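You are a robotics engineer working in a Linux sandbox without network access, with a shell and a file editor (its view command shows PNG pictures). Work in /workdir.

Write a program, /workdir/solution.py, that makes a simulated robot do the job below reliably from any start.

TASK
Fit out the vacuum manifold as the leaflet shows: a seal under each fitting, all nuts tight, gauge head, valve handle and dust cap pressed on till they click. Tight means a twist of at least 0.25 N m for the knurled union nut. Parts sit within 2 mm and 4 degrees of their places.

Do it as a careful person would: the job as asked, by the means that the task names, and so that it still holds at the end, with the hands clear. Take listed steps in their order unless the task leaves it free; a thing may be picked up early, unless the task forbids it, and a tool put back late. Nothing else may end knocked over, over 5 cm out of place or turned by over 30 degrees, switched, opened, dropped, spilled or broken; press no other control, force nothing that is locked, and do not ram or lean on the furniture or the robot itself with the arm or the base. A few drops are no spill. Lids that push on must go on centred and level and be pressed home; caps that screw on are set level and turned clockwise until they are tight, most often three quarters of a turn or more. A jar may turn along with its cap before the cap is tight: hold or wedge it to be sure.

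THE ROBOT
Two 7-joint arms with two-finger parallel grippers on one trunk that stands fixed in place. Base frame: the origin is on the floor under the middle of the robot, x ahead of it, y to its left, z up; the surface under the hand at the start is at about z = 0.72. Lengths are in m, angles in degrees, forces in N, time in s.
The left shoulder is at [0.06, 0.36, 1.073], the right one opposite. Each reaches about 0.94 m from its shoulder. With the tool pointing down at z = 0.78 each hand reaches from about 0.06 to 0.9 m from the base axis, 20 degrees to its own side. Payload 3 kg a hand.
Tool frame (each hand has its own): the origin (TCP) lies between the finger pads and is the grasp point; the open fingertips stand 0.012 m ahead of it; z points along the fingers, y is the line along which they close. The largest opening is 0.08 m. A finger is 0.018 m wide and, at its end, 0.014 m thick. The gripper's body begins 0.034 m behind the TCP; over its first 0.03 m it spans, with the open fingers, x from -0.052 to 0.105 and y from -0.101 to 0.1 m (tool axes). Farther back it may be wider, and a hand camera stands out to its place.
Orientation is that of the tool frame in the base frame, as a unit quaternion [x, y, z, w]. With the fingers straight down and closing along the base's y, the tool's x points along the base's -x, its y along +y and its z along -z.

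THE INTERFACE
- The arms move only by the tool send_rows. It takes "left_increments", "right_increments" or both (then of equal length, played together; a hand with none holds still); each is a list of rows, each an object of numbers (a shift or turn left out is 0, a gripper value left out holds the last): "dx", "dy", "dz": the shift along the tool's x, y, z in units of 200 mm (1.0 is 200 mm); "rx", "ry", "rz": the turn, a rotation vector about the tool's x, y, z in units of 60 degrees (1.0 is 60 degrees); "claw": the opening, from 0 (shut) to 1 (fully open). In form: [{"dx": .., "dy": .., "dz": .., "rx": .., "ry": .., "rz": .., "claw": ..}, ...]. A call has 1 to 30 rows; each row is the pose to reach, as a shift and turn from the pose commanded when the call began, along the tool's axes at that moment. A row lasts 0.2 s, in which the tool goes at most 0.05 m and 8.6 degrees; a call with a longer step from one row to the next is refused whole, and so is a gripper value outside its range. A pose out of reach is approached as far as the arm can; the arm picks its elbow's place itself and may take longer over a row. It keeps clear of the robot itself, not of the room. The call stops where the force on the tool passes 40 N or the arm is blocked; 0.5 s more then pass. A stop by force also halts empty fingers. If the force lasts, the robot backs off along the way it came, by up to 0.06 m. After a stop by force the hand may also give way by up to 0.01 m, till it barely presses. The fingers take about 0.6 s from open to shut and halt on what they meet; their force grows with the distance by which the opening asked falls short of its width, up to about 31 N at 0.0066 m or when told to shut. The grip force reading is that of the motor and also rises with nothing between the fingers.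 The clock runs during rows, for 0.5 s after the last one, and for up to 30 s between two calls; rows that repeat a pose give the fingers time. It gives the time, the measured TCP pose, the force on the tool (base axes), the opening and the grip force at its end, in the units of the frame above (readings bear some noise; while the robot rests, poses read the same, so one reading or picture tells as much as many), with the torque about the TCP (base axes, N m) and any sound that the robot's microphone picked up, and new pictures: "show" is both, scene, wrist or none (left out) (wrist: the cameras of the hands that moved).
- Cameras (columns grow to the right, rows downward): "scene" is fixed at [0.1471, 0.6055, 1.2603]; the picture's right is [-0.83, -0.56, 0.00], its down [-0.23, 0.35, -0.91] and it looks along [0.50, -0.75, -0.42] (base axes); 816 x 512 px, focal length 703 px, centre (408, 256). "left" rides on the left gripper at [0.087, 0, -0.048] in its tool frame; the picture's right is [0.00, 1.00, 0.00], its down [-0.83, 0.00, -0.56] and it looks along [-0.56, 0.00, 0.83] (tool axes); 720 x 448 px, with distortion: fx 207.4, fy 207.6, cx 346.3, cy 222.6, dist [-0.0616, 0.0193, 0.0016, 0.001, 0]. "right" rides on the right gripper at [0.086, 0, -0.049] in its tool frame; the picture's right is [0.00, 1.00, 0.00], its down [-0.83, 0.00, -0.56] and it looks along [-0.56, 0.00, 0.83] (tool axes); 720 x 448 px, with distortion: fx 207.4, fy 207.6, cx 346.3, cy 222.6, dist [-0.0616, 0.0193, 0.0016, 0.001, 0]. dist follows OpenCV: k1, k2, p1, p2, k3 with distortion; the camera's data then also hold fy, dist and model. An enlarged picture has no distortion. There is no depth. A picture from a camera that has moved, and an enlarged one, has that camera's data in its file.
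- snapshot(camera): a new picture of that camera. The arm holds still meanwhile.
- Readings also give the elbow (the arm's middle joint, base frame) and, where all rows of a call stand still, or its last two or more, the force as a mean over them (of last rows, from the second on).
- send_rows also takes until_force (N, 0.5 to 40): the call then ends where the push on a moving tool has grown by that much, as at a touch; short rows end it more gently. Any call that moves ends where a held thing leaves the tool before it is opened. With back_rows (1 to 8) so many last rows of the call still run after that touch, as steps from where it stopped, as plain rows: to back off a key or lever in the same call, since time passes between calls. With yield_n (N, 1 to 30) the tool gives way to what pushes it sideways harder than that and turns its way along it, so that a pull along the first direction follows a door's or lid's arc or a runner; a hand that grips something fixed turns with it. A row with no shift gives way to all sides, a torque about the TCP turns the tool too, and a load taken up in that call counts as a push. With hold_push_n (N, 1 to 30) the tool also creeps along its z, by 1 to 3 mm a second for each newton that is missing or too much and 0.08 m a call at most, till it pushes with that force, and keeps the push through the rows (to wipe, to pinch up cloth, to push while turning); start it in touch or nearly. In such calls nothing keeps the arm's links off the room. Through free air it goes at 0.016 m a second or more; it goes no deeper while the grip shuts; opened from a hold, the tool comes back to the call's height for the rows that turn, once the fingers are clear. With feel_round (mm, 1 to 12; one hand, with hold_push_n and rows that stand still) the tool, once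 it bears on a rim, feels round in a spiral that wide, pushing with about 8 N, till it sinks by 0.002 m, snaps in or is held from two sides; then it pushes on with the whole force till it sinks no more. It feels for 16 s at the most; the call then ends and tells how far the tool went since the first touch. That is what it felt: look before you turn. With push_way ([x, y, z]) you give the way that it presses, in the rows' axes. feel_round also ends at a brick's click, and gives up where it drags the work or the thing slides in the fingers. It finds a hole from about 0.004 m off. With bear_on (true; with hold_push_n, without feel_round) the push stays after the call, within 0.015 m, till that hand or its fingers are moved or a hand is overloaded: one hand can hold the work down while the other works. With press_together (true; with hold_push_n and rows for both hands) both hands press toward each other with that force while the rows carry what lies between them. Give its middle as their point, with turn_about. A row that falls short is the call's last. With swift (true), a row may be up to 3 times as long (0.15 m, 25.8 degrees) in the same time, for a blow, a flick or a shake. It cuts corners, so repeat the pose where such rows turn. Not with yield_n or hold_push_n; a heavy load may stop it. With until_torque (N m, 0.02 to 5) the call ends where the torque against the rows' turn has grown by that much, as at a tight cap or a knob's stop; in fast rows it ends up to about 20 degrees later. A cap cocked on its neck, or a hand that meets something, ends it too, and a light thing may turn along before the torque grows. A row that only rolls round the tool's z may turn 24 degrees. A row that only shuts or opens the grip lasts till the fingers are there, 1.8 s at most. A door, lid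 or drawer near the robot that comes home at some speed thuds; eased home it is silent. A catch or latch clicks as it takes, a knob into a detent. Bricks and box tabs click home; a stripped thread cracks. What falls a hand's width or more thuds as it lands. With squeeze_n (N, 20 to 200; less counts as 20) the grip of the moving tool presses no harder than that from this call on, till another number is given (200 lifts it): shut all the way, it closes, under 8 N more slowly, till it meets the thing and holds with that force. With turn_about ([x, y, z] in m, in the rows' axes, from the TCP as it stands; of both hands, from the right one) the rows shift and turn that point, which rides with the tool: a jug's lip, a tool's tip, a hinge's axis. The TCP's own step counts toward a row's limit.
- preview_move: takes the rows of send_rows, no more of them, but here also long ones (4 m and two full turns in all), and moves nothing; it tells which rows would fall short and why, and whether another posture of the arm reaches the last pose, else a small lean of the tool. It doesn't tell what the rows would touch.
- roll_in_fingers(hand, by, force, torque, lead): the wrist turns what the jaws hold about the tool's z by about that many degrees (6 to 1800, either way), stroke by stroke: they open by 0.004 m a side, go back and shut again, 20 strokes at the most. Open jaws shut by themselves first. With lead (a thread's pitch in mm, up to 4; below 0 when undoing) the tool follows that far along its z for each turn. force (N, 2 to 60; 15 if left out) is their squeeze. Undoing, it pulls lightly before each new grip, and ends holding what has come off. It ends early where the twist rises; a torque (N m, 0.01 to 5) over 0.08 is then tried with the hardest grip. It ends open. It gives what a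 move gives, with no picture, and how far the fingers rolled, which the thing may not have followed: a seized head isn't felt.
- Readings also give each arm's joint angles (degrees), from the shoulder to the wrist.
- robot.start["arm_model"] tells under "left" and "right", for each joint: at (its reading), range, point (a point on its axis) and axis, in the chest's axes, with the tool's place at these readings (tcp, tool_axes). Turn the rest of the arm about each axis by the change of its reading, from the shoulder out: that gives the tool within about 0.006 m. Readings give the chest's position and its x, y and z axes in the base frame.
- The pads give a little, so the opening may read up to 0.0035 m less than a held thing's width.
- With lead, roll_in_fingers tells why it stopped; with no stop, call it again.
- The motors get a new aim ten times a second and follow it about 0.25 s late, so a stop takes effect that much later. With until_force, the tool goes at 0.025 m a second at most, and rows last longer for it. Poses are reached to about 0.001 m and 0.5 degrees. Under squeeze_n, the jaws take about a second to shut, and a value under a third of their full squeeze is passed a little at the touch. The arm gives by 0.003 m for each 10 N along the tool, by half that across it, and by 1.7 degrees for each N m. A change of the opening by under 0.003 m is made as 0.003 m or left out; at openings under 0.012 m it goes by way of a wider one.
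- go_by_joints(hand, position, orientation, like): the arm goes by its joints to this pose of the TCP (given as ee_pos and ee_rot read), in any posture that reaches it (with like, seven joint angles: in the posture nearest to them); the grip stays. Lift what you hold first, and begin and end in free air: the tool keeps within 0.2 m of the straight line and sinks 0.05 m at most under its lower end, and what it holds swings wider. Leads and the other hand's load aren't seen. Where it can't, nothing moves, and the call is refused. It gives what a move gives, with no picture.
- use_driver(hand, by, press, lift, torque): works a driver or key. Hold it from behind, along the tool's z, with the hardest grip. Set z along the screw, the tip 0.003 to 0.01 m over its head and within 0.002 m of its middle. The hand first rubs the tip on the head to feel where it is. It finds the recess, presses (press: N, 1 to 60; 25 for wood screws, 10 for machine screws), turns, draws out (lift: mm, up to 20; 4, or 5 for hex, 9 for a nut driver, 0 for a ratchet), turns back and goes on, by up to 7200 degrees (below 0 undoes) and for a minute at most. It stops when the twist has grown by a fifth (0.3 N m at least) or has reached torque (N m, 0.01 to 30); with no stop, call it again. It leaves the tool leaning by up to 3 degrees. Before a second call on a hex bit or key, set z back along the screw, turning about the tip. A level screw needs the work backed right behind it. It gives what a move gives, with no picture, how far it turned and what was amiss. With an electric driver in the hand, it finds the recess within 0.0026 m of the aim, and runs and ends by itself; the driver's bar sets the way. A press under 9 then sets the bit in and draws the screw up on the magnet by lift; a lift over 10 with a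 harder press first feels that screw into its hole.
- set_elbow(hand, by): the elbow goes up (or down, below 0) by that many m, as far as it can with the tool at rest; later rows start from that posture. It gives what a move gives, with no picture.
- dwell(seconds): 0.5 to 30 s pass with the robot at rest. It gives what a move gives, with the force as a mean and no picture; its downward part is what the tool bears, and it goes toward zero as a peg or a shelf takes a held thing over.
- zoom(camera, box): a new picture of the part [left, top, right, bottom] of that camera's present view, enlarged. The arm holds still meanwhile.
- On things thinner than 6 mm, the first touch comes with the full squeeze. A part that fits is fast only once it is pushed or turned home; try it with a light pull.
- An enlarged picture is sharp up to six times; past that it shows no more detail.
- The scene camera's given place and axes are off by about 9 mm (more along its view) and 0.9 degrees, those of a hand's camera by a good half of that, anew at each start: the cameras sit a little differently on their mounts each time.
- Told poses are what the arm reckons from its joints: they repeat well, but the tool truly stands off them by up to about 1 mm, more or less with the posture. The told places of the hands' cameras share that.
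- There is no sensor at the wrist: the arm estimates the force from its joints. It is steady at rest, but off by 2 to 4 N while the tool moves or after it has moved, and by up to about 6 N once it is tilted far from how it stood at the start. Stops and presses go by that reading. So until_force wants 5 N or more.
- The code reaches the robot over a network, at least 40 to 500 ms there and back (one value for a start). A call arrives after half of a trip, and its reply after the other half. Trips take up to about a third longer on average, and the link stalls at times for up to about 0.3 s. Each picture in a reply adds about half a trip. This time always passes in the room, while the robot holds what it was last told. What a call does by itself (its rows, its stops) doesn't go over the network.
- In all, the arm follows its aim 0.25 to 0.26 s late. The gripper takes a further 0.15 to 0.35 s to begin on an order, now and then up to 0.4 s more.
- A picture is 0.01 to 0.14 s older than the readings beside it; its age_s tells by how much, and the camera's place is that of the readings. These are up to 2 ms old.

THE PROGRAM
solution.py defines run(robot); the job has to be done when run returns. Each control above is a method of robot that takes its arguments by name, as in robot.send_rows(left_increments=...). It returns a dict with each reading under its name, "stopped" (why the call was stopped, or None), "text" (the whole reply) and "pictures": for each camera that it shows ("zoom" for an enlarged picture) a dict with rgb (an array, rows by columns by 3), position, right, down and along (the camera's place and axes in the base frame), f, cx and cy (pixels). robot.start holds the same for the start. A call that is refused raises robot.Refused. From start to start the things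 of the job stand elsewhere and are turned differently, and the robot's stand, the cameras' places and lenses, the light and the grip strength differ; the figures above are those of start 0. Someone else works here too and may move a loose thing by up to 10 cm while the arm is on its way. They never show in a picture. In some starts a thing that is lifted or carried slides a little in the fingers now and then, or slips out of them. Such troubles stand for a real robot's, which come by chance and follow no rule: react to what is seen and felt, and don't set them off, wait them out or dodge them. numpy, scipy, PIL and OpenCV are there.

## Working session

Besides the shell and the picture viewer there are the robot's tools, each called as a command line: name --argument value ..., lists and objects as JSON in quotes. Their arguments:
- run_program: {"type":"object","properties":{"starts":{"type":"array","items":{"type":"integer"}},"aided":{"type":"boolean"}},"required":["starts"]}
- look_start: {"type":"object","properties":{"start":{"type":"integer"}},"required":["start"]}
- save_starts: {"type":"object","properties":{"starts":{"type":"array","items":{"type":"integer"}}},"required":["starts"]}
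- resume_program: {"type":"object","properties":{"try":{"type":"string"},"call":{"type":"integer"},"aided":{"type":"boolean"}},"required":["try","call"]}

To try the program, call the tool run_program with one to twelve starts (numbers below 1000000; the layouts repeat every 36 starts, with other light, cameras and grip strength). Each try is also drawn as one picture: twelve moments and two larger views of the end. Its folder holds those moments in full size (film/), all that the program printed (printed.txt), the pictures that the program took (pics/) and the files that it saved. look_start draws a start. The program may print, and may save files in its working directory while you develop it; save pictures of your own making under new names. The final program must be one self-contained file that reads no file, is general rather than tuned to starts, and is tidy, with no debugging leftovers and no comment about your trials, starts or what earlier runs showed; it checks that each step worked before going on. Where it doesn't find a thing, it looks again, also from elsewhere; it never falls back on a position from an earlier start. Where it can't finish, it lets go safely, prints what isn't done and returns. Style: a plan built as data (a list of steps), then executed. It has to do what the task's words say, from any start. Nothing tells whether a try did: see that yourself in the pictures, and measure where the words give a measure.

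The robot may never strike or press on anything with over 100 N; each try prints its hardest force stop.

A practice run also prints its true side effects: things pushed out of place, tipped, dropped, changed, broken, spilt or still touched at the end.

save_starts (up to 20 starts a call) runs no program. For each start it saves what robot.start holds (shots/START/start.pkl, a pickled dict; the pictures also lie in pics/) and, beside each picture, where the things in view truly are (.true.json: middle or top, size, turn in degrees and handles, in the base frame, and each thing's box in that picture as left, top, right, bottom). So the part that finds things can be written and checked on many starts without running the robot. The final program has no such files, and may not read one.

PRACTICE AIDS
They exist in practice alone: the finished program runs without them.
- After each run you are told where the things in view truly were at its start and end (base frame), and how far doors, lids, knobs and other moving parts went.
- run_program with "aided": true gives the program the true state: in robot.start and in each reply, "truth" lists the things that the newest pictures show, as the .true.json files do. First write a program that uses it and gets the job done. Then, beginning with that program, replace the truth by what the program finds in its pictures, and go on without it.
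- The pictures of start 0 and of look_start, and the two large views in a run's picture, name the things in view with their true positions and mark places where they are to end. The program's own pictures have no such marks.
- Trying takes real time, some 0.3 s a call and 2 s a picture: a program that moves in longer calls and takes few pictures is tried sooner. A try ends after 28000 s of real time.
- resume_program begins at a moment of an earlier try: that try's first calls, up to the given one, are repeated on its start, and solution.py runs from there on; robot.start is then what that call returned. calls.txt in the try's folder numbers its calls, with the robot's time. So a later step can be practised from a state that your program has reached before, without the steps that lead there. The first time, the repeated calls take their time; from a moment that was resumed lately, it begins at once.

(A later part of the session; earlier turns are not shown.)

```bash
cd /workdir && cat src/e_arm.py
```

```text
# ---------------------------------------------------------------- the arms

# Boxes round the hand in its own frame, in mm: x from and to, y from and to, z from and to.
PALM = [(-21, 21, -103, 103, -44, -34), (-27, 27, -103, 103, -75, -44)]
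BODY = [(-32, 32, -103, 103, -105, -75), (-53, -25, -22, 22, -84, -44), (90, 103, -16, 16, -56, -49), (77, 110, -16, 16, -83, -56),
        (55, 80, -8, 8, -90, -66), (30, 55, -8, 8, -100, -78), (-43, 43, -43, 43, -250, -107), (-40, 40, -88, -43, -146, -110),
        (-12, 12, 43, 100, -126, -115)]
WRIST = lattice((AHEAD, 0.048, 0.012), (LEFT, 0.108, 0.012)) - 0.052 * UP
FLANGE_BACK, WRIST_ASIDE, STRETCH = 0.207, 0.088, 0.7194
HOME_JOINTS = [-22, -40, 0, 158, 0, 62, -22]
FULL_OPENING = 0.08
HEADROOM = 15 * MM
FINEST_PIXEL = 0.22 * MM


def fingers(opening):
    half = opening / MM / 2
    return [(-9, 9, half, half + 14.5, -6, 12), (-9, 9, -half - 14.5, -half, -6, 12),
            (-10.5, 10.5, half, half + 27, -34, -6), (-10.5, 10.5, -half - 27, -half, -34, -6)]


@functools.lru_cache(maxsize=64)
def hull(opening):
    """Points on those faces of the hand that can look down."""
    faces = []
    for boxes, step in ((fingers(opening), 3), (PALM + BODY, 7)):
        for box in boxes:
            xs, ys, zs = (np.linspace(low, high, int((high - low) / step) + 2) for low, high in zip(box[::2], box[1::2]))
            faces += [np.stack(np.meshgrid(*face), axis=-1).reshape(-1, 3) for face in ((xs, ys, zs[-1:]), (xs[[0, -1]], ys, zs))]
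    return np.vstack(faces) * MM


@dataclass
class Pose:
    """A pose of the tool with a level closing line. With no yaw the camera looks ahead; a lean brings the camera down."""
    point: np.ndarray
    yaw: float = 0.0
    lean: float = 0.0

    def axes(self):
        ahead, cos, sin = bearing(self.yaw), np.cos(np.radians(self.lean)), np.sin(np.radians(self.lean))
        return np.column_stack([-cos * ahead - sin * UP, [-ahead[1], ahead[0], 0], sin * ahead - cos * UP])

    def shifted(self, shift):
        return Pose(self.point + shift, self.yaw, self.lean)

    def raised(self, height):
        return self.shifted(height * UP)

    def line_to(self, goal, step, turn):
        """The poses after this one on the way to the goal, at most a step and a turn apart."""
        count = max(np.linalg.norm(goal.point - self.point) / step, np.hypot(goal.yaw - self.yaw, goal.lean - self.lean) / turn)
        return [Pose(self.point + t * (goal.point - self.point), self.yaw + t * (goal.yaw - self.yaw),
                     self.lean + t * (goal.lean - self.lean)) for t in np.linspace(0, 1, int(count) + 2)[1:]]


class Arm:
    """One arm with its gripper and camera. It keeps the pose that it aims at, its readings, and what it holds."""

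    def __init__(self, robot, side):
        self.robot, self.side, self.sign = robot, side, 1 if side == "left" else -1
        self.shoulder = np.array(robot.start["chest position"]) + [0.06, 0.36 * self.sign, 0]
        self.home = Pose(np.array([0.36, 0.48 * self.sign, TABLE + 0.33]))
        self.camera, self.lens = Camera(), robot.start["pictures"][side]
        self.load = self.held = None  # the part in the fingers, and its fit in the tool's frame
        self.shut = self.bumped = self.clicked = False
        self.pose = Pose(np.zeros(3))
        self.note(robot.start)
        self.take_stand()
        self.eye = (np.array(self.lens["position"]) - self.point) @ self.axes
        self.eye_axes = self.axes.T @ np.column_stack([self.lens[k] for k in ("right", "down", "along")])

    def note(self, reply):
        self.point = np.array(reply[f"{self.side}_ee_pos"])
        self.axes = Rotation.from_quat(reply[f"{self.side}_ee_rot"]).as_matrix()
        self.force, self.torque = np.array(reply[f"{self.side}_force"]), np.array(reply[f"{self.side}_torque"])
        self.opening, self.joints = reply[f"{self.side}_opening"], reply[f"{self.side}_joint angles"]

    def take_stand(self):
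        """Reckon the next rows from where the tool is read to be."""
        yaw = np.degrees(np.arctan2(-self.axes[0, 1], self.axes[1, 1]))
        lean = np.degrees(np.arctan2(-self.axes[2, 0], -self.axes[2, 2]))
        self.pose = Pose(self.point, self.pose.yaw + (yaw - self.pose.yaw + 180) % 360 - 180, lean)
        self.origin = self.point, self.axes

    # What the arm can do

    def wrist(self, pose):
        along = pose.axes[:, 2]
        flange = pose.point - FLANGE_BACK * along
        inward = self.shoulder - flange
        return flange + WRIST_ASIDE * unit(inward - (inward @ along) * along)

    def slack(self, pose):
        """How far the arm is from full stretch."""
        return STRETCH - float(np.linalg.norm(self.wrist(pose) - self.shoulder))

    def heading(self, point):
        return float(np.degrees(np.arctan2(*(point - self.shoulder)[1::-1])))

    def twist(self, pose):
        """How far the last joint is from the middle of its range."""
        return abs(pose.yaw - self.heading(self.wrist(pose)) + 45 * self.sign)

    @property
    def wound(self):
        """Whether the shoulder has turned the wrong way round, or is about to."""
        return abs(self.joints[2]) > 50 and self.joints[1] < 15

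    def within_reach(self, pose, slack):
        return pose.shifted(min(0.0, self.slack(pose) - slack) * bearing(self.heading(pose.point)))

    def points(self, pose, opening):
        """Points on the underside of hand and wrist."""
        wrist = self.wrist(pose)
        return np.vstack([pose.point + hull(round(opening, 3)) @ pose.axes.T, wrist + WRIST @ spin(self.heading(wrist) * UP).T])

    def reaches(self, *poses):
        """Whether the robot itself finds a way through the poses."""
        way = []
        for start, goal in zip((self.pose, *poses), poses):
            way += [self.within_reach(pose, 0.03) for pose in start.line_to(goal, 0.2, 60)[:-1]] + [goal]
        rows = self.rows(way)
        return "every row is in reach" in self.robot.preview_move(**{f"{self.side}_increments": rows})["text"]

    # Moving

    def rows(self, poses, opening=None):
        point, axes = self.origin
        rows, last = [], np.zeros(3)
        for pose in poses:
            turn = Rotation.from_matrix(axes.T @ pose.axes).as_rotvec(degrees=True)
            last = min((turn, turn - 360 * unit(turn + 1e-12)), key=lambda way: np.linalg.norm(way - last))
            row = dict(zip(("dx", "dy", "dz", "rx", "ry", "rz"), map(float, [*(pose.point - point) @ axes / 0.2, *last / 60])))
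            rows.append(row if opening is None else {**row, "claw": min(1.0, opening / FULL_OPENING)})
        return rows

    def send(self, poses, opening=None, **options):
        """Play the poses as rows. Tells whether they ran to their end."""
        for first in range(0, len(poses), 30):
            chunk = poses[first:first + 30]
            reply = self.robot.send_rows(**{f"{self.side}_increments": self.rows(chunk, opening)}, **options)
            self.note(reply)
            self.clicked |= "snap" in str(reply.get("heard"))
            if reply["stopped"]:
                self.pose = min(chunk, key=lambda pose: np.linalg.norm(pose.point - self.point) + np.linalg.norm(pose.axes - self.axes))
                self.take_stand()
            else:
                self.pose, self.origin = chunk[-1], (chunk[-1].point, chunk[-1].axes)
            if self.load and (self.opening < 0.4 * self.load.kind.width * MM or "left the tool" in str(reply["stopped"])):
                part, self.load = self.load, None
                raise Lost(f"the {part.kind.name} slipped out of the {self.side} hand", self.point)
            if reply["stopped"]:
                return False
        return True

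    def follow(self, poses, opening=None):
        """Go through free air, and come to rest."""
        step, rows = 0.03 if self.load else 0.045, [self.pose]
        for pose in (*poses, poses[-1]):
            rows += rows[-1].line_to(pose, step, 8)
        self.bumped = not self.send(rows[1:], opening)
        if self.bumped:
            raise Trouble(f"the {self.side} arm was stopped on its way")
        if np.linalg.norm(self.point - self.pose.point) > 8 * MM:
            self.take_stand()

    def aim(self, pose, within=0.5 * MM):
        """Go a short way and make up for what the arm falls short."""
        for _ in range(3):
            if np.linalg.norm(self.point - pose.point) < within and np.linalg.norm(self.axes - pose.axes) < 0.012:
                return
            self.take_stand()
            self.follow([pose])
        if np.linalg.norm(self.point - pose.point) > 3 * MM:
            raise Trouble(f"the {self.side} arm does not get to its place")

    def feel(self, pose, force, step=5 * MM):
        """Go slowly toward a pose. Tells whether the tool touched something."""
        return not self.send(self.pose.line_to(pose, step, 2), until_force=force)

    def travel(self, goal, relief, opening=None):
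        """Go up, across and down to the goal, no higher than the relief calls for."""
        widths = {self.opening, self.opening if opening is None else opening}
        poses = [self.within_reach(pose, 3 * MM) for pose in (self.pose, *self.pose.line_to(goal, 0.01, 2.6))]
        lifts = []
        for pose in poses:
            points = np.vstack([self.points(pose, width) for width in widths])
            if self.load:
                fit = self.held.carried(pose.point, pose.axes)
                points = np.vstack([points, fit.shape.surface(fit.base, fit.axis)[::7]])
            lifts.append(max(0.0, HEADROOM - relief.gap(points)))
        lifts = maximum_filter1d(lifts, 9)
        poses = [pose.raised(lift) for pose, lift in zip(poses, lifts)]
        if lifts[0] > 0:
            self.follow([poses[0]])
        if abs(self.joints[2]) > 30 and self.joints[1] >= 15:
            self.raise_elbow()
        self.follow([*poses[3:-1:3], poses[-1], poses[-1], goal, goal], opening)

    def raise_elbow(self):
        with contextlib.suppress(self.robot.Refused):
            self.note(self.robot.set_elbow(hand=self.side, by=0.3))
            self.take_stand()

    def go_home(self, relief):
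        """Go out of the other arm's way, and take up the posture with the elbow on top."""
        self.travel(self.home, relief)
        if abs(self.joints[2]) > 12 and self.point[2] > self.home.point[2] - 0.05:
            with contextlib.suppress(self.robot.Refused):
                self.note(self.robot.go_by_joints(hand=self.side, position=self.home.point.tolist(), like=HOME_JOINTS,
                                                  orientation=Rotation.from_matrix(self.home.axes).as_quat().tolist()))
                self.pose = self.home
                self.take_stand()

    def grip(self):
        self.shut = True
        self.send([self.pose], 0.0)

    def release(self, opening):
        self.load, self.shut = None, False
        if not self.send([self.pose], opening):
            self.send([self.pose], opening)

    def come_free(self):
        """Let go of what is not being carried, and rise from what the hand has run into."""
        self.take_stand()
        if self.shut and not self.load:
            self.release(self.opening + 10 * MM)
        if self.bumped:
            self.follow([self.within_reach(self.pose.raised(0.06), 3 * MM)])

    # Looking

    def screen(self):
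        """Tells which points the fingers and the palm hide, as they stand now."""
        boxes = np.array(fingers(self.opening) + PALM) * MM
        lows, highs, point, axes = boxes[:, None, ::2] - MM, boxes[:, None, 1::2] + MM, self.point, self.axes

        def hides(points, eye):
            start, run = (eye - point) @ axes, (points - eye) @ axes + 1e-12
            ends = (lows - start) / run, (highs - start) / run
            return np.any(np.minimum(*ends).max(axis=2) < np.minimum(np.maximum(*ends).min(axis=2), 1), axis=0)
        return hides

    def look(self, point, span):
        """An enlarged picture round a point that shows about so much from top to bottom."""
        local = ((point - self.point) @ self.axes - self.eye) @ self.eye_axes
        flat = local[:2] / max(local[2], 0.02)
        middle = flat * (1 + self.lens["dist"][0] * min(flat @ flat, 2)) * self.lens["f"] + [self.lens["cx"], self.lens["cy"]]
        size = np.array(self.lens["rgb"].shape[1::-1])
        half = size / 2 * np.clip(self.lens["f"] * span / np.linalg.norm(local) / size[1], 1 / 6, 0.6)
        middle = np.clip(middle, half, size - half)
        reply = self.robot.zoom(camera=self.side, box=[int(round(edge)) for edge in (*(middle - half), *(middle + half))])
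        picture = reply["pictures"]["zoom"]
        return View(picture, self.camera, [self.screen()], min(1.0, np.linalg.norm(local) / picture["f"] / FINEST_PIXEL))


@dataclass
class Wrench:
    """A hand that stands open round a nut, with the run of poses through which it can turn it."""
    arm: Arm
    run: list
    opening: float

    @property
    def pace(self):
        return 1 if self.run[0].lean else 3

    def take_hold(self):
        back = [pose for pose in self.run if pose.yaw > self.arm.pose.yaw - 3][::-self.pace]
        self.arm.follow(back[:1])
        self.arm.send(back[1:])
        self.arm.follow(self.run[:1])
        self.arm.grip()

    def let_go(self, twist):
        """Open the fingers. Gives how much of the twist was the nut's."""
        self.arm.release(self.opening)
        return twist - self.arm.torque[2]

    def stroke(self):
        """Turn through the run. Tells whether the nut felt firm, and how far the hand turned."""
        self.take_hold()
        stopped = not self.arm.send(self.run[::self.pace], until_torque=0.6)
        return self.let_go(self.arm.torque[2]) > TIGHT or stopped, self.run[0].yaw - self.arm.pose.yaw

    def strain(self):
        """Turn on in small steps. Gives the most twist that the nut took."""
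        self.take_hold()
        twists = []
        for pose in self.run[0].line_to(self.run[3], 1, 3.1):
            self.arm.follow([pose])
            twists.append(self.arm.torque[2])
            if twists[-1] - min(twists[0], 0) > 2 * TIGHT:
                break
        return self.let_go(max(twists))
```

```bash
cd /workdir && cat src/f_choice.py
```

```text
# ---------------------------------------------------------------- choosing poses

YAWS = np.arange(-240.0, 241, 10)
LEANS = (0, 5, 10, -10, 20, -20, 28, -28, 36, -36, -44)
PAD_SPOTS = [np.array([x, 0, z]) * MM for z in (3, 6, 9) for x in (0, 3, -3, 6, -6)]
DETOUR_COST = 1.5


@dataclass
class Choice:
    cost: float
    arm: Arm
    pose: Pose
    opening: float
    held: Fit = None
    rest: Fit = None     # how the part comes to rest, if it is put down on the table
    short: float = 0.0   # how far over its seat the part is let go
    square: bool = True  # whether the fingers close square to the part's axis


def cheapest(choices):
    return min(filter(None, choices), key=lambda choice: choice.cost, default=None)


def upright_lean(held):
    """The lean of the tool at which a held part stands upright."""
    return float(np.degrees(np.arctan2(-held.axis[0], -held.axis[2])))


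def centred(held):
    """A held part as it sits between the fingers, whatever was measured along their closing line."""
    return Fit(held.shape, held.base - held.centre[1] * LEFT, held.axis).turned(unit(held.axis * [1, 0, 1]))


class Room:
    """The room for a hand at some things of its own: it may come close to those, and keeps a margin from the others."""

    GRADES = ((1.5 * MM, 3 * MM, 1.5), (4 * MM, 5 * MM, 0.4), (9 * MM, 5 * MM, 0.0))  # margin, play of each finger, cost

    def __init__(self, others, own=(), whim=0.0):
        close = cv2.morphologyEx(Relief(fits=own).widened(MM).heights, cv2.MORPH_CLOSE, np.ones((9, 9), np.uint8))
        wide = [(others.widened(margin).heights, margin) for margin, _, _ in self.GRADES]
        self.reliefs = [Relief(np.maximum(close, heights + (heights > TABLE + MM) * margin / 2)) for heights, margin in wide]
        self.whim, self.dice = whim, np.random.default_rng(round(1000 * whim))

    def strain(self, arm, pose):
        """What a pose costs for being awkward."""
        slack, twist = arm.slack(pose), arm.twist(pose)
        if slack < 2 * MM or twist > 150:
            return np.inf
        return (abs(pose.lean) / 25 + abs(pose.yaw) / 600 + 0.4 * (twist / 150) ** 4 + 0.6 * max(0.0, 1 - slack / 0.02)
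                + 10 * max(0.0, slack - 0.38) + self.whim * self.dice.random())

    def grade(self, arm, pose, width):
        """What a pose costs for being cramped, and the opening that there is room for."""
        found = np.inf, None
        for relief, (_, play, cost) in zip(self.reliefs, self.GRADES):
            if relief.gap(arm.points(pose, width + 2 * play)) < 1.5 * MM:
                break
            found = cost, width + 2 * play
        return found

    def pose_for(self, arm, held, centre, lean, width, yaws=YAWS, track=()):
        """The best pose with this lean that has a held part's centre at a point, and that can go on along a track of shifts."""
        poses = [Pose(centre - Pose(centre, yaw, lean).axes @ held.centre, yaw, lean) for yaw in yaws]
        found = None
        for strain, pose in sorted(((self.strain(arm, pose), pose) for pose in poses), key=lambda pair: pair[0]):
            if strain >= (found.cost if found else np.inf):
                break
            cost, opening = self.grade(arm, pose, width)
            for shift in track:
                if cost < np.inf:
                    cost = max(cost, self.grade(arm, pose.shifted(shift), width)[0], self.strain(arm, pose.shifted(shift)) - strain)
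            if cost < np.inf:
                found = cheapest([found, Choice(strain + cost, arm, pose, opening, held)])
        return found

    def seating(self, arm, kind, held, seat, spare=2 * MM, **options):
        """The best pose that has a held part on its seat, or from which it slides there, but for a last bit to spare."""
        lean = upright_lean(held)
        for short in sorted({0, kind.slides * MM}):
            found = abs(lean) < 37 and self.pose_for(arm, held, seat.centre + (short + spare) * UP, lean, kind.width * MM, **options)
            if found:
                return replace(found, cost=found.cost + 0.6 * bool(short), pose=found.pose.raised(-spare), short=short)
        return None

    @functools.lru_cache(maxsize=8)
    def low_yaws(self, arm, spot, lean):
        """The yaws at which a hand with this lean has room low over a spot of the table."""
        poses = [Pose(spot + 25 * MM * UP, yaw, lean) for yaw in YAWS]
        return [pose.yaw for pose in poses if self.strain(arm, pose) < np.inf and self.grade(arm, pose, 0.04)[0] < 1]

    def setting_down(self, arm, kind, held, spot, may_lie):
        """The best pose that stands a held part on a spot of the table or, if the wrist cannot, lays it ready to be stood up."""
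        choices = []
        for tilt in (0, kind.lying, -kind.lying) if may_lie else (0,):
            wanted = (upright_lean(held) + tilt + 180) % 360 - 180
            yaws = tilt and self.low_yaws(arm, tuple(spot), 36 if Pose(spot, 0, wanted).axes[0] @ held.axis < 0 else -44) or YAWS
            for lean in np.unique(np.clip(wanted, (-44, -52, -60), (30, 35, 40))):
                axis = Pose(spot, 0, lean).axes @ held.axis
                centre = spot + (kind.shape.lift(axis) + kind.shape.middle * axis[2] + 2 * MM) * UP
                found = abs(lean - wanted) < 20 and self.pose_for(arm, held, centre, lean, kind.width * MM, yaws)
                if found:
                    axis = unit(Pose(spot, found.pose.yaw, wanted).axes @ held.axis) if tilt else UP
                    rest = Fit(kind.shape, spot + kind.shape.lift(axis) * UP - kind.shape.middle * axis * [1, 1, 0], axis)
                    cost = found.cost + DETOUR_COST * (1 + 5 * bool(tilt)) + abs(lean - wanted) / 10
                    choices.append(replace(found, cost=cost, pose=found.pose.raised(-2 * MM), rest=rest))
        return cheapest(choices)


def grips(part):
    """The ways to hold a part, the plainest first: a cost, the part in the tool's frame, the lean and the yaws that give it."""
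    axis, groups = np.sign(part.fit.axis[2]) * UP, [YAWS]
    if part.fit.leans:
        axis = part.fit.axis
        heading = np.degrees(np.arctan2(axis[1], axis[0]))
        groups = [heading + np.array([-360, 0, 360]), heading + np.array([-180, 180])]
    found = []
    for yaws, lean, (rank, hold), spot in itertools.product(groups, LEANS, enumerate(part.kind.holds), PAD_SPOTS):
        along = axis @ Pose(spot, yaws[0], lean).axes
        cost = 0.1 * rank + 12 * (spot[0] / 0.03) ** 2 + 25 * (spot[2] - 3 * MM)
        found.append((cost, Fit(part.kind.shape, spot - hold * MM * along, along), lean, yaws))
    return sorted(found, key=lambda grip: grip[0] + abs(grip[2]) / 25)


def carries(arms, part, room, endings):
    """Ways to take a part and get rid of it again, the best first. Each ending gives a choice for an arm and a grip, or None."""
    found = []
    for cost, held, lean, yaws in grips(part):
        if len(found) > 4 and cost + abs(lean) / 25 > found[0][0]:
            break
        for arm in arms:
            take = room.pose_for(arm, held, part.fit.centre, lean, part.kind.width * MM, yaws)
            give = take and cheapest(ending(arm, held) for ending in endings)
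            if give:
                found.append((cost + take.cost + give.cost, take, give))
                found.sort(key=lambda way: way[0])
    return found


def clutches(arms, part, room):
    """Poses that have the fingers round a fallen part whichever way it lies in them, the best first."""
    found = []
    for arm, lean, spot, width in itertools.product(arms if part.fit.leans else (), LEANS, PAD_SPOTS[::5], (0.04, 0.055, 0.07)):
        held = Fit(part.kind.shape, spot - part.kind.shape.middle * UP, UP)
        take = room.pose_for(arm, held, part.fit.centre, lean, width)
        if take:
            found.append(replace(take, cost=take.cost + 8 * DETOUR_COST + 30 * width + 25 * spot[2], square=False))
    return sorted(found, key=lambda take: take.cost)


def sweeps(arms, room, nut, top):
    """The runs of poses in which a hand can turn a nut clockwise with its palm over the fitting's top, the best first."""
    found = []
    for arm, lean in itertools.product(arms, LEANS[:8]):
        slant = np.radians(abs(lean))
        tips = max(nut.base[2] + 14 * MM, top + (6 * np.tan(slant) - 46 / np.cos(slant)) * MM)
        middle = np.array([*nut.base[:2], tips])
        poses = [Pose(middle - 12 * MM * Pose(middle, yaw, lean).axes[:, 2], yaw, lean) for yaw in np.arange(240.0, -241, -6)]
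        free = [arm.slack(pose) > 4 * MM and arm.twist(pose) < 135 and room.grade(arm, pose, NUT.width * MM)[0] < 1 for pose in poses]
        for usable, group in itertools.groupby(zip(free, poses), key=lambda pair: pair[0]):
            run = [pose for _, pose in group]
            if usable and len(run) > 6:
                found.append((abs(lean) / 10 + 40 / len(run) + room.whim * room.dice.random(), arm, run))
    return [(arm, run) for _, arm, run in sorted(found, key=lambda way: way[0])]


def tracks(arms, relief, seal):
    """Free straight tracks along the table that end where a hand can well take the seal, the shortest first."""
    room, floor, found = Room(relief), relief.widened(19 * MM), []
    plain = [(held, lean) for cost, held, lean, _ in grips(seal) if held.centre[2] > 8 * MM and abs(lean) <= 20]
    for way in bearing(np.arange(0, 360, 7.5)):
        track = np.arange(1, 41)[:, None] * 0.01 * way
        heights = floor.at(seal.fit.base + track)
        free = (heights < TABLE + 7 * MM) & (heights <= np.minimum.accumulate(np.append(floor.at(seal.fit.base), heights))[1:])
        for count in range(3, int(np.cumprod(free).sum()) + 1, 3):
            end = seal.fit.centre + track[count - 1]
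            takes = (room.pose_for(arm, held, end, lean, SEAL.width * MM, YAWS[::2]) for held, lean in plain for arm in arms)
            if heights[count - 1] < TABLE + MM and any(take and take.cost < 1.5 for take in takes):
                found.append(track[:count])
                break
    return sorted(found, key=len)
```

```bash
cd /workdir && sed -n 1,290p src/g_job.py
```

```text
# ---------------------------------------------------------------- the job

TILES = [np.array([x, y, TABLE]) for y, xs in ((-0.5, (0.45, 0.65, 0.87)), (-0.19, (0.87, 0.65, 0.45)), (0.12, (0.45, 0.65, 0.87)))
         for x in xs]
TALLEST = 55 * MM  # of the loose parts
TIGHT = 0.33       # N m; what the task asks, and a margin
RUN_DOWN = 800     # degrees that a nut turns at least before it can be tight
NUDGES = 1.2 * MM * np.array([0 * UP, 0 * UP, LEFT, -LEFT, AHEAD, -AHEAD])  # of the aim, while a part does not go on


class Job:
    def __init__(self, robot):
        self.arms = self.right, self.left = Arm(robot, "right"), Arm(robot, "left")
        self.bench = self.table = None
        self.suspect = None  # where a part was last lost
        self.whim = 0.0      # grows with each failure of a step, so that it is tried another way

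    # Getting about

    def overhead(self):
        """What to keep above on the way: all that is known, and any loose part that may have been put elsewhere."""
        known = self.bench.relief().widened(HEADROOM).heights if self.bench else np.full(Relief.SIZE, TABLE + 0.2)
        return Relief(np.maximum(known, TABLE + TALLEST + 0.05 * self.whim))

    def park(self, arm):
        if np.linalg.norm(arm.pose.point - arm.home.point) > 0.02:
            arm.go_home(self.overhead())

    def ready(self, arm):
        """Clear the other arm out of the way, and bring this one into a good posture."""
        self.park(self.left if arm is self.right else self.right)
        if arm.wound:
            self.park(arm)

    def reaches(self, arm, *poses):
        self.ready(arm)
        return arm.reaches(*poses)

    def approach(self, arm, pose, opening=None):
        self.ready(arm)
        arm.travel(pose, self.overhead(), opening)

    def bring(self, arm, pose, opening=None):
        self.approach(arm, pose, opening)
        if arm.wound:
            self.approach(arm, pose, opening)
        if np.linalg.norm(arm.point - pose.point) > 15 * MM:
            raise Trouble(f"the {arm.side} arm falls short")

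    def bring_over(self, arm, point, height, turn):
        """Bring a hand's camera to where it sees a point well."""
        yaw = turn + (arm.heading(point) if turn % 180 else 0)
        pose = arm.within_reach(Pose(point + height * UP - 0.025 * bearing(yaw), yaw), 0.02)
        self.approach(arm, pose.raised(max(0.0, HEADROOM - self.overhead().gap(arm.points(pose, FULL_OPENING)))), FULL_OPENING)

    def outlook(self, arm, pose, hover, own, points):
        """The least height over a pose, from hover on, at which nothing but some parts hides the points from the hand's camera."""
        screen, eye = self.bench.relief(own, strange=0).widened(3 * MM).screen, pose.point + pose.axes @ arm.eye
        return min(hover + np.arange(0, 0.13, 0.01), key=lambda height: max(screen(points, eye + height * UP).mean(), 0.2) + height)

    def overlook(self, spots, turn=0, height=0.33):
        """Pictures of the table round the spots, from high up."""
        views = []
        for spot in spots:
            arm = self.left if spot[1] > 0.05 else self.right
            self.bring_over(arm, spot, height, -turn * arm.sign)
            views.append(arm.look(spot, height + 0.07))
        return views

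    # Finding things

    def survey(self):
        """Find the manifold, learn how the cameras sit, and find the parts."""
        views = self.overlook([tile + self.whim * np.array([-0.1, 0.1, 0]) for tile in TILES])
        for arm in self.arms:
            arm.camera.table = np.median([view.logs(1.0)[::4, ::4] for view in views if view.camera is arm.camera], axis=(0, 1, 2))
        ports = find_ports([view for view in views if view.camera is self.right.camera])
        if ports is None:
            raise Trouble("the manifold is not to be seen")
        self.bench = Bench(ports, views)
        for arm, pair in ((self.left, ports[:2]), (self.right, ports[1:3])):
            close = []
            for height, turn in ((0.17, 1), (0.09, -70), (0.09, 1), (0.09, 70)):
                self.bring_over(arm, pair.mean(axis=0), height, turn)
                close.append(arm.look(pair.mean(axis=0), 0.13))
            ports = calibrate(close, ports)
        for view in views:
            view.remount(view.camera.mount)
        self.bench = Bench(ports, views)
        for again in (False, False, True):
            more = self.overlook(TILES, 180) if again and self.bench.missing() else []
            identify(self.bench, views + more, upright=True)
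        self.bench.note_strangers(views)
        self.table = Delaunay([point[:2] for point in (*TILES, *(part.fit.base for part in self.bench.loose()))])

    def search(self):
        """Look for what is missing: round the place where it was lost, then all over, each from two sides."""
        near = [] if self.suspect is None else [self.suspect]
        for port, top in enumerate(self.bench.ports):
            if near and apart(top, self.suspect) < 0.06:
                self.take_stock(port)
        views = []
        for spots, turn in ((near, 0), (near, 180), (TILES, 0), (TILES, 180)):
            if spots and self.bench.missing():
                fresh = self.overlook(spots, turn, 0.24 if self.whim else 0.33)
                self.recheck(fresh)
                identify(self.bench, fresh, plainly=True)
                views += fresh
        identify(self.bench, views, upright=True, plainly=True, among_strangers=True)
        identify(self.bench, views)
        if self.bench.missing():
            self.bench.mistaken.clear()
        self.suspect = None

    def recheck(self, views):
        """Forget the places of loose parts that the pictures no longer show there. Gives those places."""
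        left = []
        for part in self.bench.loose():
            showing = [view for view in views if view.shows(part.fit.centre, 30)]
            screens = showing and [self.bench.relief([part], strange=0).screen]
            fits = [locate(view, part.fit, level(4 * MM), screens=screens) for view in showing]
            if fits and max(fit.share for fit in fits) > 0.6 and best(fits).score < 0.75 * part.kind.sure:
                left.append(part.fit.base)
                part.fit = None
        return left

    def glance(self, part):
        """Look from above at a part and those round it, and find any that have been moved. Tells whether the part is there."""
        views = self.overlook([np.array([*part.fit.base[:2], TABLE])], height=0.24)
        left = self.recheck(views)
        if left:
            identify(self.bench, views, plainly=True)
            self.suspect = np.array([*left[0][:2], TABLE])
            self.search()
        return bool(part.fit)

    def inspect(self, arm, part):
        """Look closely at a loose part."""
        shape, old = part.kind.shape, part.fit
        view = arm.look(old.centre, max(2 * shape.radius, shape.height) + 30 * MM)
        screens = [self.bench.relief([part], strange=0).screen]
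        ways, turns = [*level(10 * MM), 2.5 * MM * UP], [10 * UP] if old.leans else []
        fit = locate(view, old, ways, turns, screens)
        if part.kind.lying == 90:
            fit = unless(fit, locate(view, old.turned(-old.axis), ways, turns, screens))
        fit = unless(fit, locate(view, fit, [*level(2 * MM), 3 * MM * UP], 5 * np.array(across(fit.axis)), screens))
        if fit.score < part.kind.sure + 0.2 * (part.kind.likeness(view.tint(fit, screens)) < 0.2):
            raise self.bench.doubt(part, f"the {part.kind.name} is not where it was")
        part.fit = fit

    def measure_load(self, arm):
        """See how the held part sits in the fingers."""
        shape, (x, y, z) = arm.held.shape, arm.axes.T
        guess = arm.held.carried(arm.point, arm.axes)
        view = arm.look(guess.centre, np.hypot(2 * shape.radius, shape.height) + 12 * MM)
        fit = locate(view, guess, [4 * MM * x, 0.7 * MM * y, 4 * MM * z], [2.5 * y])
        for turn in (0, -12, 12, -24, 24):
            if fit.score < 1.3 * arm.load.kind.sure:
                fit = best([fit, locate(view, guess.turned(spin(turn * y) @ guess.axis), [12 * MM * x, MM * y, 12 * MM * z], [4 * y])])
        if fit.score < 0.85 * arm.load.kind.sure:
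            raise Trouble(f"the {arm.load.kind.name} is not to be made out in the fingers")
        arm.held = fit.within(arm.point, arm.axes)
        return fit

    def confirm(self, arm, port):
        """See that the topmost part on a port sits where it should. If not, it counts as loose or lost."""
        stack = self.bench.stacks[port]
        part = stack.pop()
        seat = part.fit
        view = arm.look(seat.centre, np.hypot(2 * seat.shape.radius, seat.shape.height) + 20 * MM)
        screens = [self.bench.pile(port).screen, self.bench.relief([*stack, part], strange=0).screen]
        fit = unless(locate(view, seat, [*level(1.5 * MM), 5 * MM * UP], [2.5 * AHEAD, 2.5 * LEFT], screens),
                     locate(view, seat, [*level(5 * MM), 4 * MM * UP], [6 * AHEAD, 6 * LEFT], screens))
        believed = part.kind.sure + 0.05
        if fit.score < believed:
            fit = locate(view, replace(seat, base=seat.base + 6 * MM * UP), [*level(5 * MM), 9 * MM * UP], [11 * AHEAD, 11 * LEFT], screens)
        high = fit.centre[2] - seat.centre[2]
        if fit.score < believed or high < -(3 + part.kind.sinks) * MM:
            part.fit, part.fast = None, False
            raise Lost(f"the {part.kind.name} is not on port {LABELS[port]}", seat.base)
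        if apart(fit.centre, seat.centre) > 4 * MM or high > 2.5 * MM or angle_between(fit.axis, UP) > 4:
            part.fit, part.fast = fit, False
            raise Trouble(f"the {part.kind.name} sits askew on port {LABELS[port]}")
        stack.append(part)

    def take_stock(self, port):
        """See, from the top down, what is left of a port's pile. A missing part that comes next may have landed on it."""
        stack = self.bench.stacks[port]
        for part in self.bench.missing():
            if self.bench.wants(part.kind, port):
                part.fit = self.bench.seat(part.kind, port)
                stack.append(part)
                break
        while not stack[-1].fast:
            top = stack[-1]
            self.bring_over(self.right, top.fit.base, top.fit.shape.height + 0.05, 0)
            with contextlib.suppress(Trouble):
                self.confirm(self.right, port)
            if top.fit:
                break

    # Carrying things

    def room_at(self, part, strange):
        own = [part] + [other for stack in self.bench.stacks for other in stack if apart(other.fit.base, part.fit.base) < 0.02]
        return Room(self.bench.relief(own, strange), [other.fit for other in own], self.whim)

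    def room_on(self, port, coming, leaving=()):
        stack = self.bench.stacks[port]
        return Room(self.bench.relief([*stack, *leaving]), [part.fit for part in stack] + coming, self.whim)

    def free_spot(self, near, roomy=False, leaving=()):
        """A spot of the table in easy reach of both hands, with room round it; a roomy one has room for a hand that leans low."""
        grid = Relief.grid(5).astype(float)
        taken = self.bench.relief(leaving).heights[::5, ::5] > TABLE + MM
        room = cv2.distanceTransform((~taken).astype(np.uint8), cv2.DIST_L2, 5) * 5 * MM
        strain = sum(np.maximum(np.abs(apart(grid, arm.shoulder) - 0.58) - 0.17, 0) for arm in self.arms)
        cramp = np.maximum(0.14 + 0.1 * roomy - (grid - self.bench.ports[0]) @ self.bench.front, 0)
        worth = np.minimum(room, 0.08 + 0.05 * roomy) - (strain + cramp) / (1 + 3 * roomy) - (self.table.find_simplex(grid[..., :2]) < 0)
        worth -= 0.05 * apart(grid, near + self.whim * bearing(1000 * self.whim))
        return grid[np.unravel_index(worth.argmax(), worth.shape)]

    def aside(self, part):
        """An ending that puts a part down on a free spot. It is the dearer the more often that was done."""
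        fallen = part.fit.axis[2] < 0.7
        spot, room = self.free_spot(part.fit.base, fallen, [part]), Room(self.bench.relief([part]), whim=self.whim)

        def ending(arm, held):
            give = room.setting_down(arm, part.kind, held, spot, fallen)
            return give and replace(give, cost=give.cost + 2 * DETOUR_COST * part.detours)
        return ending

    def cost_of_taking(self, part, without=(), more=()):
        """What the best grasp of a loose part costs, if some parts are gone and some more are there."""
        room = Room(self.bench.relief([part, *without], LOW_STRANGE, more), [part.fit], self.whim)
        ways = carries(self.arms, part, room, [lambda arm, held: Choice(0, arm, None, 0)])
        return ways[0][0] if ways else min((take.cost for take in clutches(self.arms, part, room)), default=np.inf)

    def shut_off(self, part):
        """Whether a loose part will be much harder to take when the manifold is fitted out as far as its layer."""
        if (part.fit.base - self.bench.ports[0]) @ self.bench.front > 0.12 or part.fit.centre[2] > PORT_TOP or part.detours > 2:
            return False
        layers = 1 + max(kinds.index(part.kind) for kinds in PILES if part.kind in kinds)
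        full = [self.bench.seat(kind, port) for port, kinds in enumerate(PILES) for kind in kinds[:layers]]
        return any(self.cost_of_taking(part, gone, full) > self.cost_of_taking(part, gone) + DETOUR_COST
                   for gone in ([], self.bench.loose()))

    def plan_carry(self, part, endings):
        """How to take a part and how to be rid of it. None if no hand gets at it."""
        for strange in (STRANGE, LOW_STRANGE, 0)[:3 if self.whim else 2]:
            for _, take, give in carries(self.arms, part, self.room_at(part, strange), endings)[:12]:
                if self.reaches(take.arm, take.pose.raised(0.1), take.pose, give.pose):
                    return take, give
        return None

    def pick(self, part, take):
        arm, planned = take.arm, part.fit
        skin = planned.shape.surface(planned.base, planned.axis)
        hover = skin[:, 2].max() + 12 * MM - arm.points(take.pose, take.opening)[:, 2].min()
        upper = skin[skin[:, 2] > planned.centre[2]][::20]
        self.bring(arm, take.pose.raised(self.outlook(arm, take.pose, hover, [part], upper)), take.opening)
        self.inspect(arm, part)
        if np.linalg.norm(part.fit.centre - planned.centre) > 4 * MM or angle_between(part.fit.axis, planned.axis) > 10:
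            raise Trouble(f"the {part.kind.name} lies otherwise than it seemed")
        pose = take.pose.shifted(part.fit.centre - planned.centre)
        arm.aim(pose.raised(hover), 2 * MM)
        arm.take_stand()
        arm.feel(pose, 10)
        if arm.point[2] > pose.point[2] + 2.5 * MM:
            raise Trouble(f"something is in the way of the {part.kind.name}")
        arm.aim(pose, 0.8 * MM)
        arm.grip()
        arm.held, part.fit = centred(part.fit.within(arm.point, arm.axes)), None
        if take.square and not -6 < arm.opening / MM - part.kind.width < 4:
            arm.release(take.opening)
            raise Lost(f"the fingers did not close on the {part.kind.name}", pose.point)
        arm.load = part
        arm.follow([pose.raised(8 * MM)])

    def set_down(self, give):
        arm, part = give.arm, give.arm.load
        self.bring(arm, give.pose.raised(25 * MM))
        arm.feel(give.pose.raised(-6 * MM), 7, 2 * MM)
        arm.release(give.opening)
        part.fit, part.detours = give.rest, part.detours + 1
        arm.follow([arm.pose.raised(20 * MM)])

    def line_up(self, arm, give, room, pile, rise, screen):
```

```bash
cd /workdir && sed -n 291,570p src/g_job.py
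```

```text
        """Look at the held part and at the pile that it goes on, and give the pose that has its base so high over the pile's."""
        kind, hover = arm.load.kind, arm.pose.point[2] - give.pose.point[2]
        seat = Fit(kind.shape, pile.base + rise * UP, UP)
        for _ in range(3):
            held = self.measure_load(arm)
            view = arm.look(pile.base + max(0.0, pile.shape.height - 22 * MM) * UP, pile.shape.height + 40 * MM)
            seen = locate(view, pile, level(3 * MM), screens=[held.screen, screen])
            if seen.score < 0.18:
                raise Lost(f"what the {kind.name} goes on is not as it was left", pile.base)
            before, give = give, (room.seating(arm, kind, centred(arm.held), seat, 4 * MM, yaws=[give.pose.yaw])
                                  or room.seating(arm, kind, centred(arm.held), seat, 4 * MM))
            if not give:
                raise Trouble(f"the {kind.name} has shifted too far in the fingers")
            give.pose = give.pose.shifted(seen.base - pile.base - arm.held.centre[1] * give.pose.axes[:, 1])
            if abs(give.pose.lean - before.pose.lean) + abs(give.pose.yaw - before.pose.yaw) < 5:
                break
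            self.bring(arm, give.pose.raised(hover))
        return give

    def lower(self, arm, give, room, under, pile, rise):
        """Lower the held part onto a pile of parts, till its base is so high over the pile's."""
        shape, screen = arm.held.shape, self.bench.relief(under, strange=0).screen
        hover = pile.shape.height - rise + 12 * MM
        rim = pile.base + pile.shape.height * UP + 12 * MM * bearing(np.arange(0, 360, 30))
        outlook = self.outlook(arm, give.pose, hover, under, rim)
        self.bring(arm, give.pose.raised(outlook))
        for nudge in NUDGES:
            give = self.line_up(arm, give, room, pile, rise, screen)
            give.pose = give.pose.shifted(spin(give.pose.yaw * UP) @ nudge)
            engaged = shape.meets(pile.shape) - rise - give.short
            arm.follow([give.pose.raised(hover - 5 * MM)])
            arm.take_stand()
            if not arm.feel(give.pose.raised(engaged + 2.5 * MM), 9):
                arm.aim(give.pose.raised(engaged + 2.5 * MM))
                arm.feel(give.pose.raised(0 if give.short else -4 * MM), 9, 2.5 * MM)
            propped = -Relief(fits=[pile]).gap(arm.points(give.pose, arm.opening))  # where the fingertips come down on the pile
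            if arm.point[2] - give.pose.point[2] < max(min(0.8 * engaged, 4 * MM), propped + 2.5 * MM):
                return give
            arm.follow([give.pose.raised(outlook)])
        raise Lost(f"the {arm.load.kind.name} does not go on", pile.base)

    def mount(self, give, port):
        """Set the held part on a port."""
        arm, stack, pile = give.arm, self.bench.stacks[port], self.bench.pile(port)
        part, seat = arm.load, self.bench.seat(arm.load.kind, port)
        if apart(arm.point, seat.base) > 0.15:
            self.bring(arm, give.pose.shifted(0.08 * self.bench.front + (pile.shape.height + 12 * MM) * UP))
        arm.clicked = False
        give = self.lower(arm, give, self.room_on(port, [seat]), stack, pile, part.kind.seat * MM)
        arm.release(give.opening)
        part.fast, part.turned = arm.clicked, 0.0
        part.fit = self.bench.seat(part.kind, port, part.fast)
        stack.append(part)
        arm.follow([give.pose.raised(25 * MM)])
        self.confirm(arm, port)

    def move(self, part, port=None):
        """Carry a part to a port, or to a better place from which to do so. Tells whether a hand got at it."""
        if not part.fit or not self.glance(part):
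            return False
        endings = [self.aside(part)]
        if port is not None and self.bench.wants(part.kind, port):
            seat = self.bench.seat(part.kind, port)
            room = self.room_on(port, [seat], [part])
            endings.append(lambda arm, held: room.seating(arm, part.kind, held, seat))
        take, give = self.plan_carry(part, endings) or (None, None)
        if take:
            self.pick(part, take)
            if give.rest:
                self.set_down(give)
            else:
                self.mount(give, port)
        return bool(take)

    def draw_out(self, seal):
        """Stand the sensor tube on a free spot; then, with the tube set on it, slide a seal to where a hand gets at it."""
        tube = next((part for part in self.bench.loose() if part.kind is SENSOR), None)
        if not tube or not seal.fit:
            return False
        if not tube.detours or tube.fit.axis[2] < 0.9:
            return self.move(tube)
        relief, rise = self.bench.relief([seal, tube]), (SENSOR.seat - SEAL.seat) * MM
        room, seat = Room(relief, whim=self.whim), Fit(SENSOR.shape, seal.fit.base + rise * UP, UP)
        for track in tracks(self.arms, self.bench.relief([seal]), seal)[:8]:
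            way = self.plan_carry(tube, [lambda arm, held: room.seating(arm, SENSOR, held, seat, 0, track=track)])
            if way:
                take, give = way
                arm = take.arm
                self.pick(tube, take)
                self.lower(arm, give, room, [seal], seal.fit, rise)
                start = replace(arm.pose, point=arm.point + 0.5 * MM * UP)
                arm.follow([start])
                arm.feel(start.shifted(track[-1]), 12)
                seal.fit = Fit(SEAL.shape, seal.fit.base + (arm.point - start.point) * [1, 1, 0], UP)
                arm.follow([arm.pose.raised(20 * MM)])
                self.measure_load(arm)
                self.put_away(arm)
                return True
        return False

    def fish_out(self, part):
        """Take a fallen part any way that the fingers fit round it, and lay it on a free spot. Tells whether a hand got at it."""
        spot, room = self.free_spot(part.fit.base, True, [part]), Room(self.bench.relief([part]), whim=self.whim)
        for take in clutches(self.arms, part, self.room_at(part, LOW_STRANGE))[:12]:
            give = room.pose_for(take.arm, take.held, np.array([*spot[:2], part.fit.centre[2]]), take.pose.lean, take.opening - 10 * MM)
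            if give and self.reaches(take.arm, take.pose.raised(0.1), take.pose, give.pose):
                self.pick(part, take)
                self.suspect = spot
                self.set_down(give)
                return True
        return False

    def make_room(self, part):
        """Get a part out of a tight place, or take away a neighbour that keeps the hands from it. Tells whether anything was done."""
        if not part.fit:
            return False
        if self.fish_out(part):
            return True
        near = [other for other in self.bench.loose() if other is not part and apart(other.fit.base, part.fit.base) < 0.2]
        near.sort(key=lambda other: apart(other.fit.base, part.fit.base) + 0.1 * other.detours)
        if near and self.cost_of_taking(part, near) < np.inf:
            last = next(k for k in range(len(near)) if self.cost_of_taking(part, near[:k + 1]) < np.inf)
            if any(map(self.move, near[last::-1])):
                return True
        return part.kind is SEAL and (self.draw_out(part) or any(map(self.move, near)))

    def put_away(self, arm):
        """Put what a hand holds down on a free spot."""
        spot = self.free_spot(arm.point)
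        give = Room(self.bench.relief(), whim=self.whim).setting_down(arm, arm.load.kind, arm.held, spot, True)
        if not (give and self.reaches(arm, give.pose)):
            give, self.suspect = Choice(0, arm, Pose(spot + 25 * MM * UP), FULL_OPENING), spot
        self.set_down(give)

    # The steps

    def clear_way(self):
        """Bring forward the parts that would be shut off by what is on the manifold when their turn comes."""
        for part in 3 * self.bench.loose():
            if part.fit and part.fit is not part.checked:
                if not (self.shut_off(part) and (self.move(part) or self.make_room(part))):
                    part.checked = part.fit

    def set_on(self, kind, port):
        if self.suspect is not None or not any(part.kind is kind for part in self.bench.loose()):
            self.search()
        self.clear_way()
        if not self.bench.wants(kind, port):
            return
        parts = sorted((part for part in self.bench.loose() if part.kind is kind), key=lambda part: -part.fit.base @ self.bench.along)
        parts = [part for part in parts if apart(part.fit.centre, self.bench.ports[port]) < 0.02] or parts
        if not parts:
            raise Trouble(f"no {kind.name} is to be seen")
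        if not any(self.move(part, port) for part in parts) and all(part.fit for part in parts):
            part = max(parts, key=lambda part: part.fit.score)
            if not self.make_room(part) and part.fit:
                raise self.bench.doubt(part, f"no hand gets at the {kind.name}")

    def tighten(self, kind, port):
        """Turn a nut clockwise, stroke by stroke, till it takes the twist that makes it tight."""
        nut, seat = self.bench.fitted(kind, port), self.bench.seat(kind, port, True)
        room = Room(self.bench.relief(self.bench.stacks[port]), whim=self.whim)
        ways = sweeps(self.arms, room, seat, PORT_TOP + self.bench.pile(port).shape.height)
        arm, run = next(((arm, run) for arm, run in ways if self.reaches(arm, run[0], run[len(run) // 2], run[-1])), (None, None))
        if not arm:
            raise Trouble(f"no hand can turn the nut on port {LABELS[port]}")
        wrench = Wrench(arm, run, (kind.width + 10) * MM)
        self.bring(arm, run[0].raised(12 * MM), wrench.opening)
        arm.aim(run[0].raised(12 * MM), MM)
        arm.feel(run[0], 12)
        if arm.point[2] > run[0].point[2] + 3 * MM:
            raise Trouble(f"something is in the way of the nut on port {LABELS[port]}")
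        limit, proofs = nut.turned + 2 * RUN_DOWN, 0
        while not nut.fast and nut.turned < limit:
            firm, turned = wrench.stroke()
            nut.turned += max(turned, 30)
            proofs = proofs + 1 if (firm or nut.turned > 1.4 * RUN_DOWN) and wrench.strain() > TIGHT else 0
            nut.fast = proofs >= (1 if nut.turned > RUN_DOWN else 3)
        nut.fit = seat
        arm.follow([arm.pose.raised(20 * MM)])
        self.confirm(arm, port)
        if not nut.fast:
            raise Trouble(f"the nut on port {LABELS[port]} does not get tight")

    def press(self, kind, port):
        """Press a top down with the shut fingertips till it clicks."""
        part = self.bench.fitted(kind, port)
        room, choices = self.room_on(port, []), []
        for arm, lean in itertools.product(self.arms, LEANS[:8]):
            axis = UP @ Pose(UP, 0, lean).axes
            held = Fit(kind.shape, np.array([9 * np.sign(lean), 0, 12]) * MM - (kind.shape.height + 3 * MM) * axis, axis)
            choices.append(room.pose_for(arm, held, part.fit.centre, lean, 0.0))
        push = cheapest(choices)
        if not push:
            raise Trouble(f"no hand can press the {kind.name}")
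        arm = push.arm
        self.bring(arm, push.pose.raised(10 * MM), 0.0)
        arm.aim(push.pose, MM)
        arm.clicked = False
        arm.feel(push.pose.raised(-0.036), 37 if self.whim else 33, 1.3 * MM)
        if arm.clicked:
            part.fit, part.fast = self.bench.seat(kind, port, True), True
        arm.follow([push.pose.raised(20 * MM)], 0.05)
        if not part.fast:
            self.confirm(arm, port)
            raise Trouble(f"the {kind.name} did not click")

    def recover(self):
        """Empty the hands."""
        for arm in self.arms:
            arm.come_free()
            if arm.load:
                self.put_away(arm)

    def retire(self):
        for arm in self.arms:
            self.park(arm)


# ---------------------------------------------------------------- the plan

@dataclass(eq=False)
class Step:
    text: str
    action: callable
    kind: Kind = None
    port: int = None
    tried: bool = False

    def done(self, job):
        if self.kind is None:
            return self.tried
        part = job.bench and job.bench.fitted(self.kind, self.port)
        return bool(part) and (part.fast or self.action is Job.set_on)

    def do(self, job):
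        self.action(job, *(() if self.kind is None else (self.kind, self.port)))
        self.tried = True


def plan():
    """The leaflet's steps: the seals, the fittings, the nuts, the tops."""
    steps = [Step("find the manifold and the parts", Job.survey), Step("clear the way", Job.clear_way)]
    for layer, finish in enumerate((None, None, ("tighten", Job.tighten), ("press home", Job.press))):
        for port, pile in enumerate(PILES):
            if layer < len(pile):
                what = f"the {pile[layer].name} on port {LABELS[port]}"
                steps.append(Step(f"set {what}", Job.set_on, pile[layer], port))
                if finish:
                    steps.append(Step(f"{finish[0]} {what}", finish[1], pile[layer], port))
    return steps


def run(robot):
    job, steps, tries, failures = Job(robot), plan(), Counter(), Counter()

    def attempt(text, *actions):
        try:
            for action in actions:
                action(job)
        except (Trouble, robot.Refused) as trouble:
            failures[text] += 1
            job.suspect = getattr(trouble, "near", job.suspect)
            print(f"Trying to {text}: {trouble}.")

    while (step := next((step for step in steps if not step.done(job)), None)) and tries[step] < 12:
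        job.whim = 0.2 * max(0, failures[step.text] - 1, tries[step] - 4)
        tries[step] += 1
        attempt(step.text, Job.recover, step.do)
    for _ in range(2):
        attempt("take the hands clear", Job.recover, Job.retire)
    undone = [step.text for step in steps if not step.done(job)]
    print("Not done: " + "; ".join(undone) + "." if undone else "The manifold is fitted out.")
```

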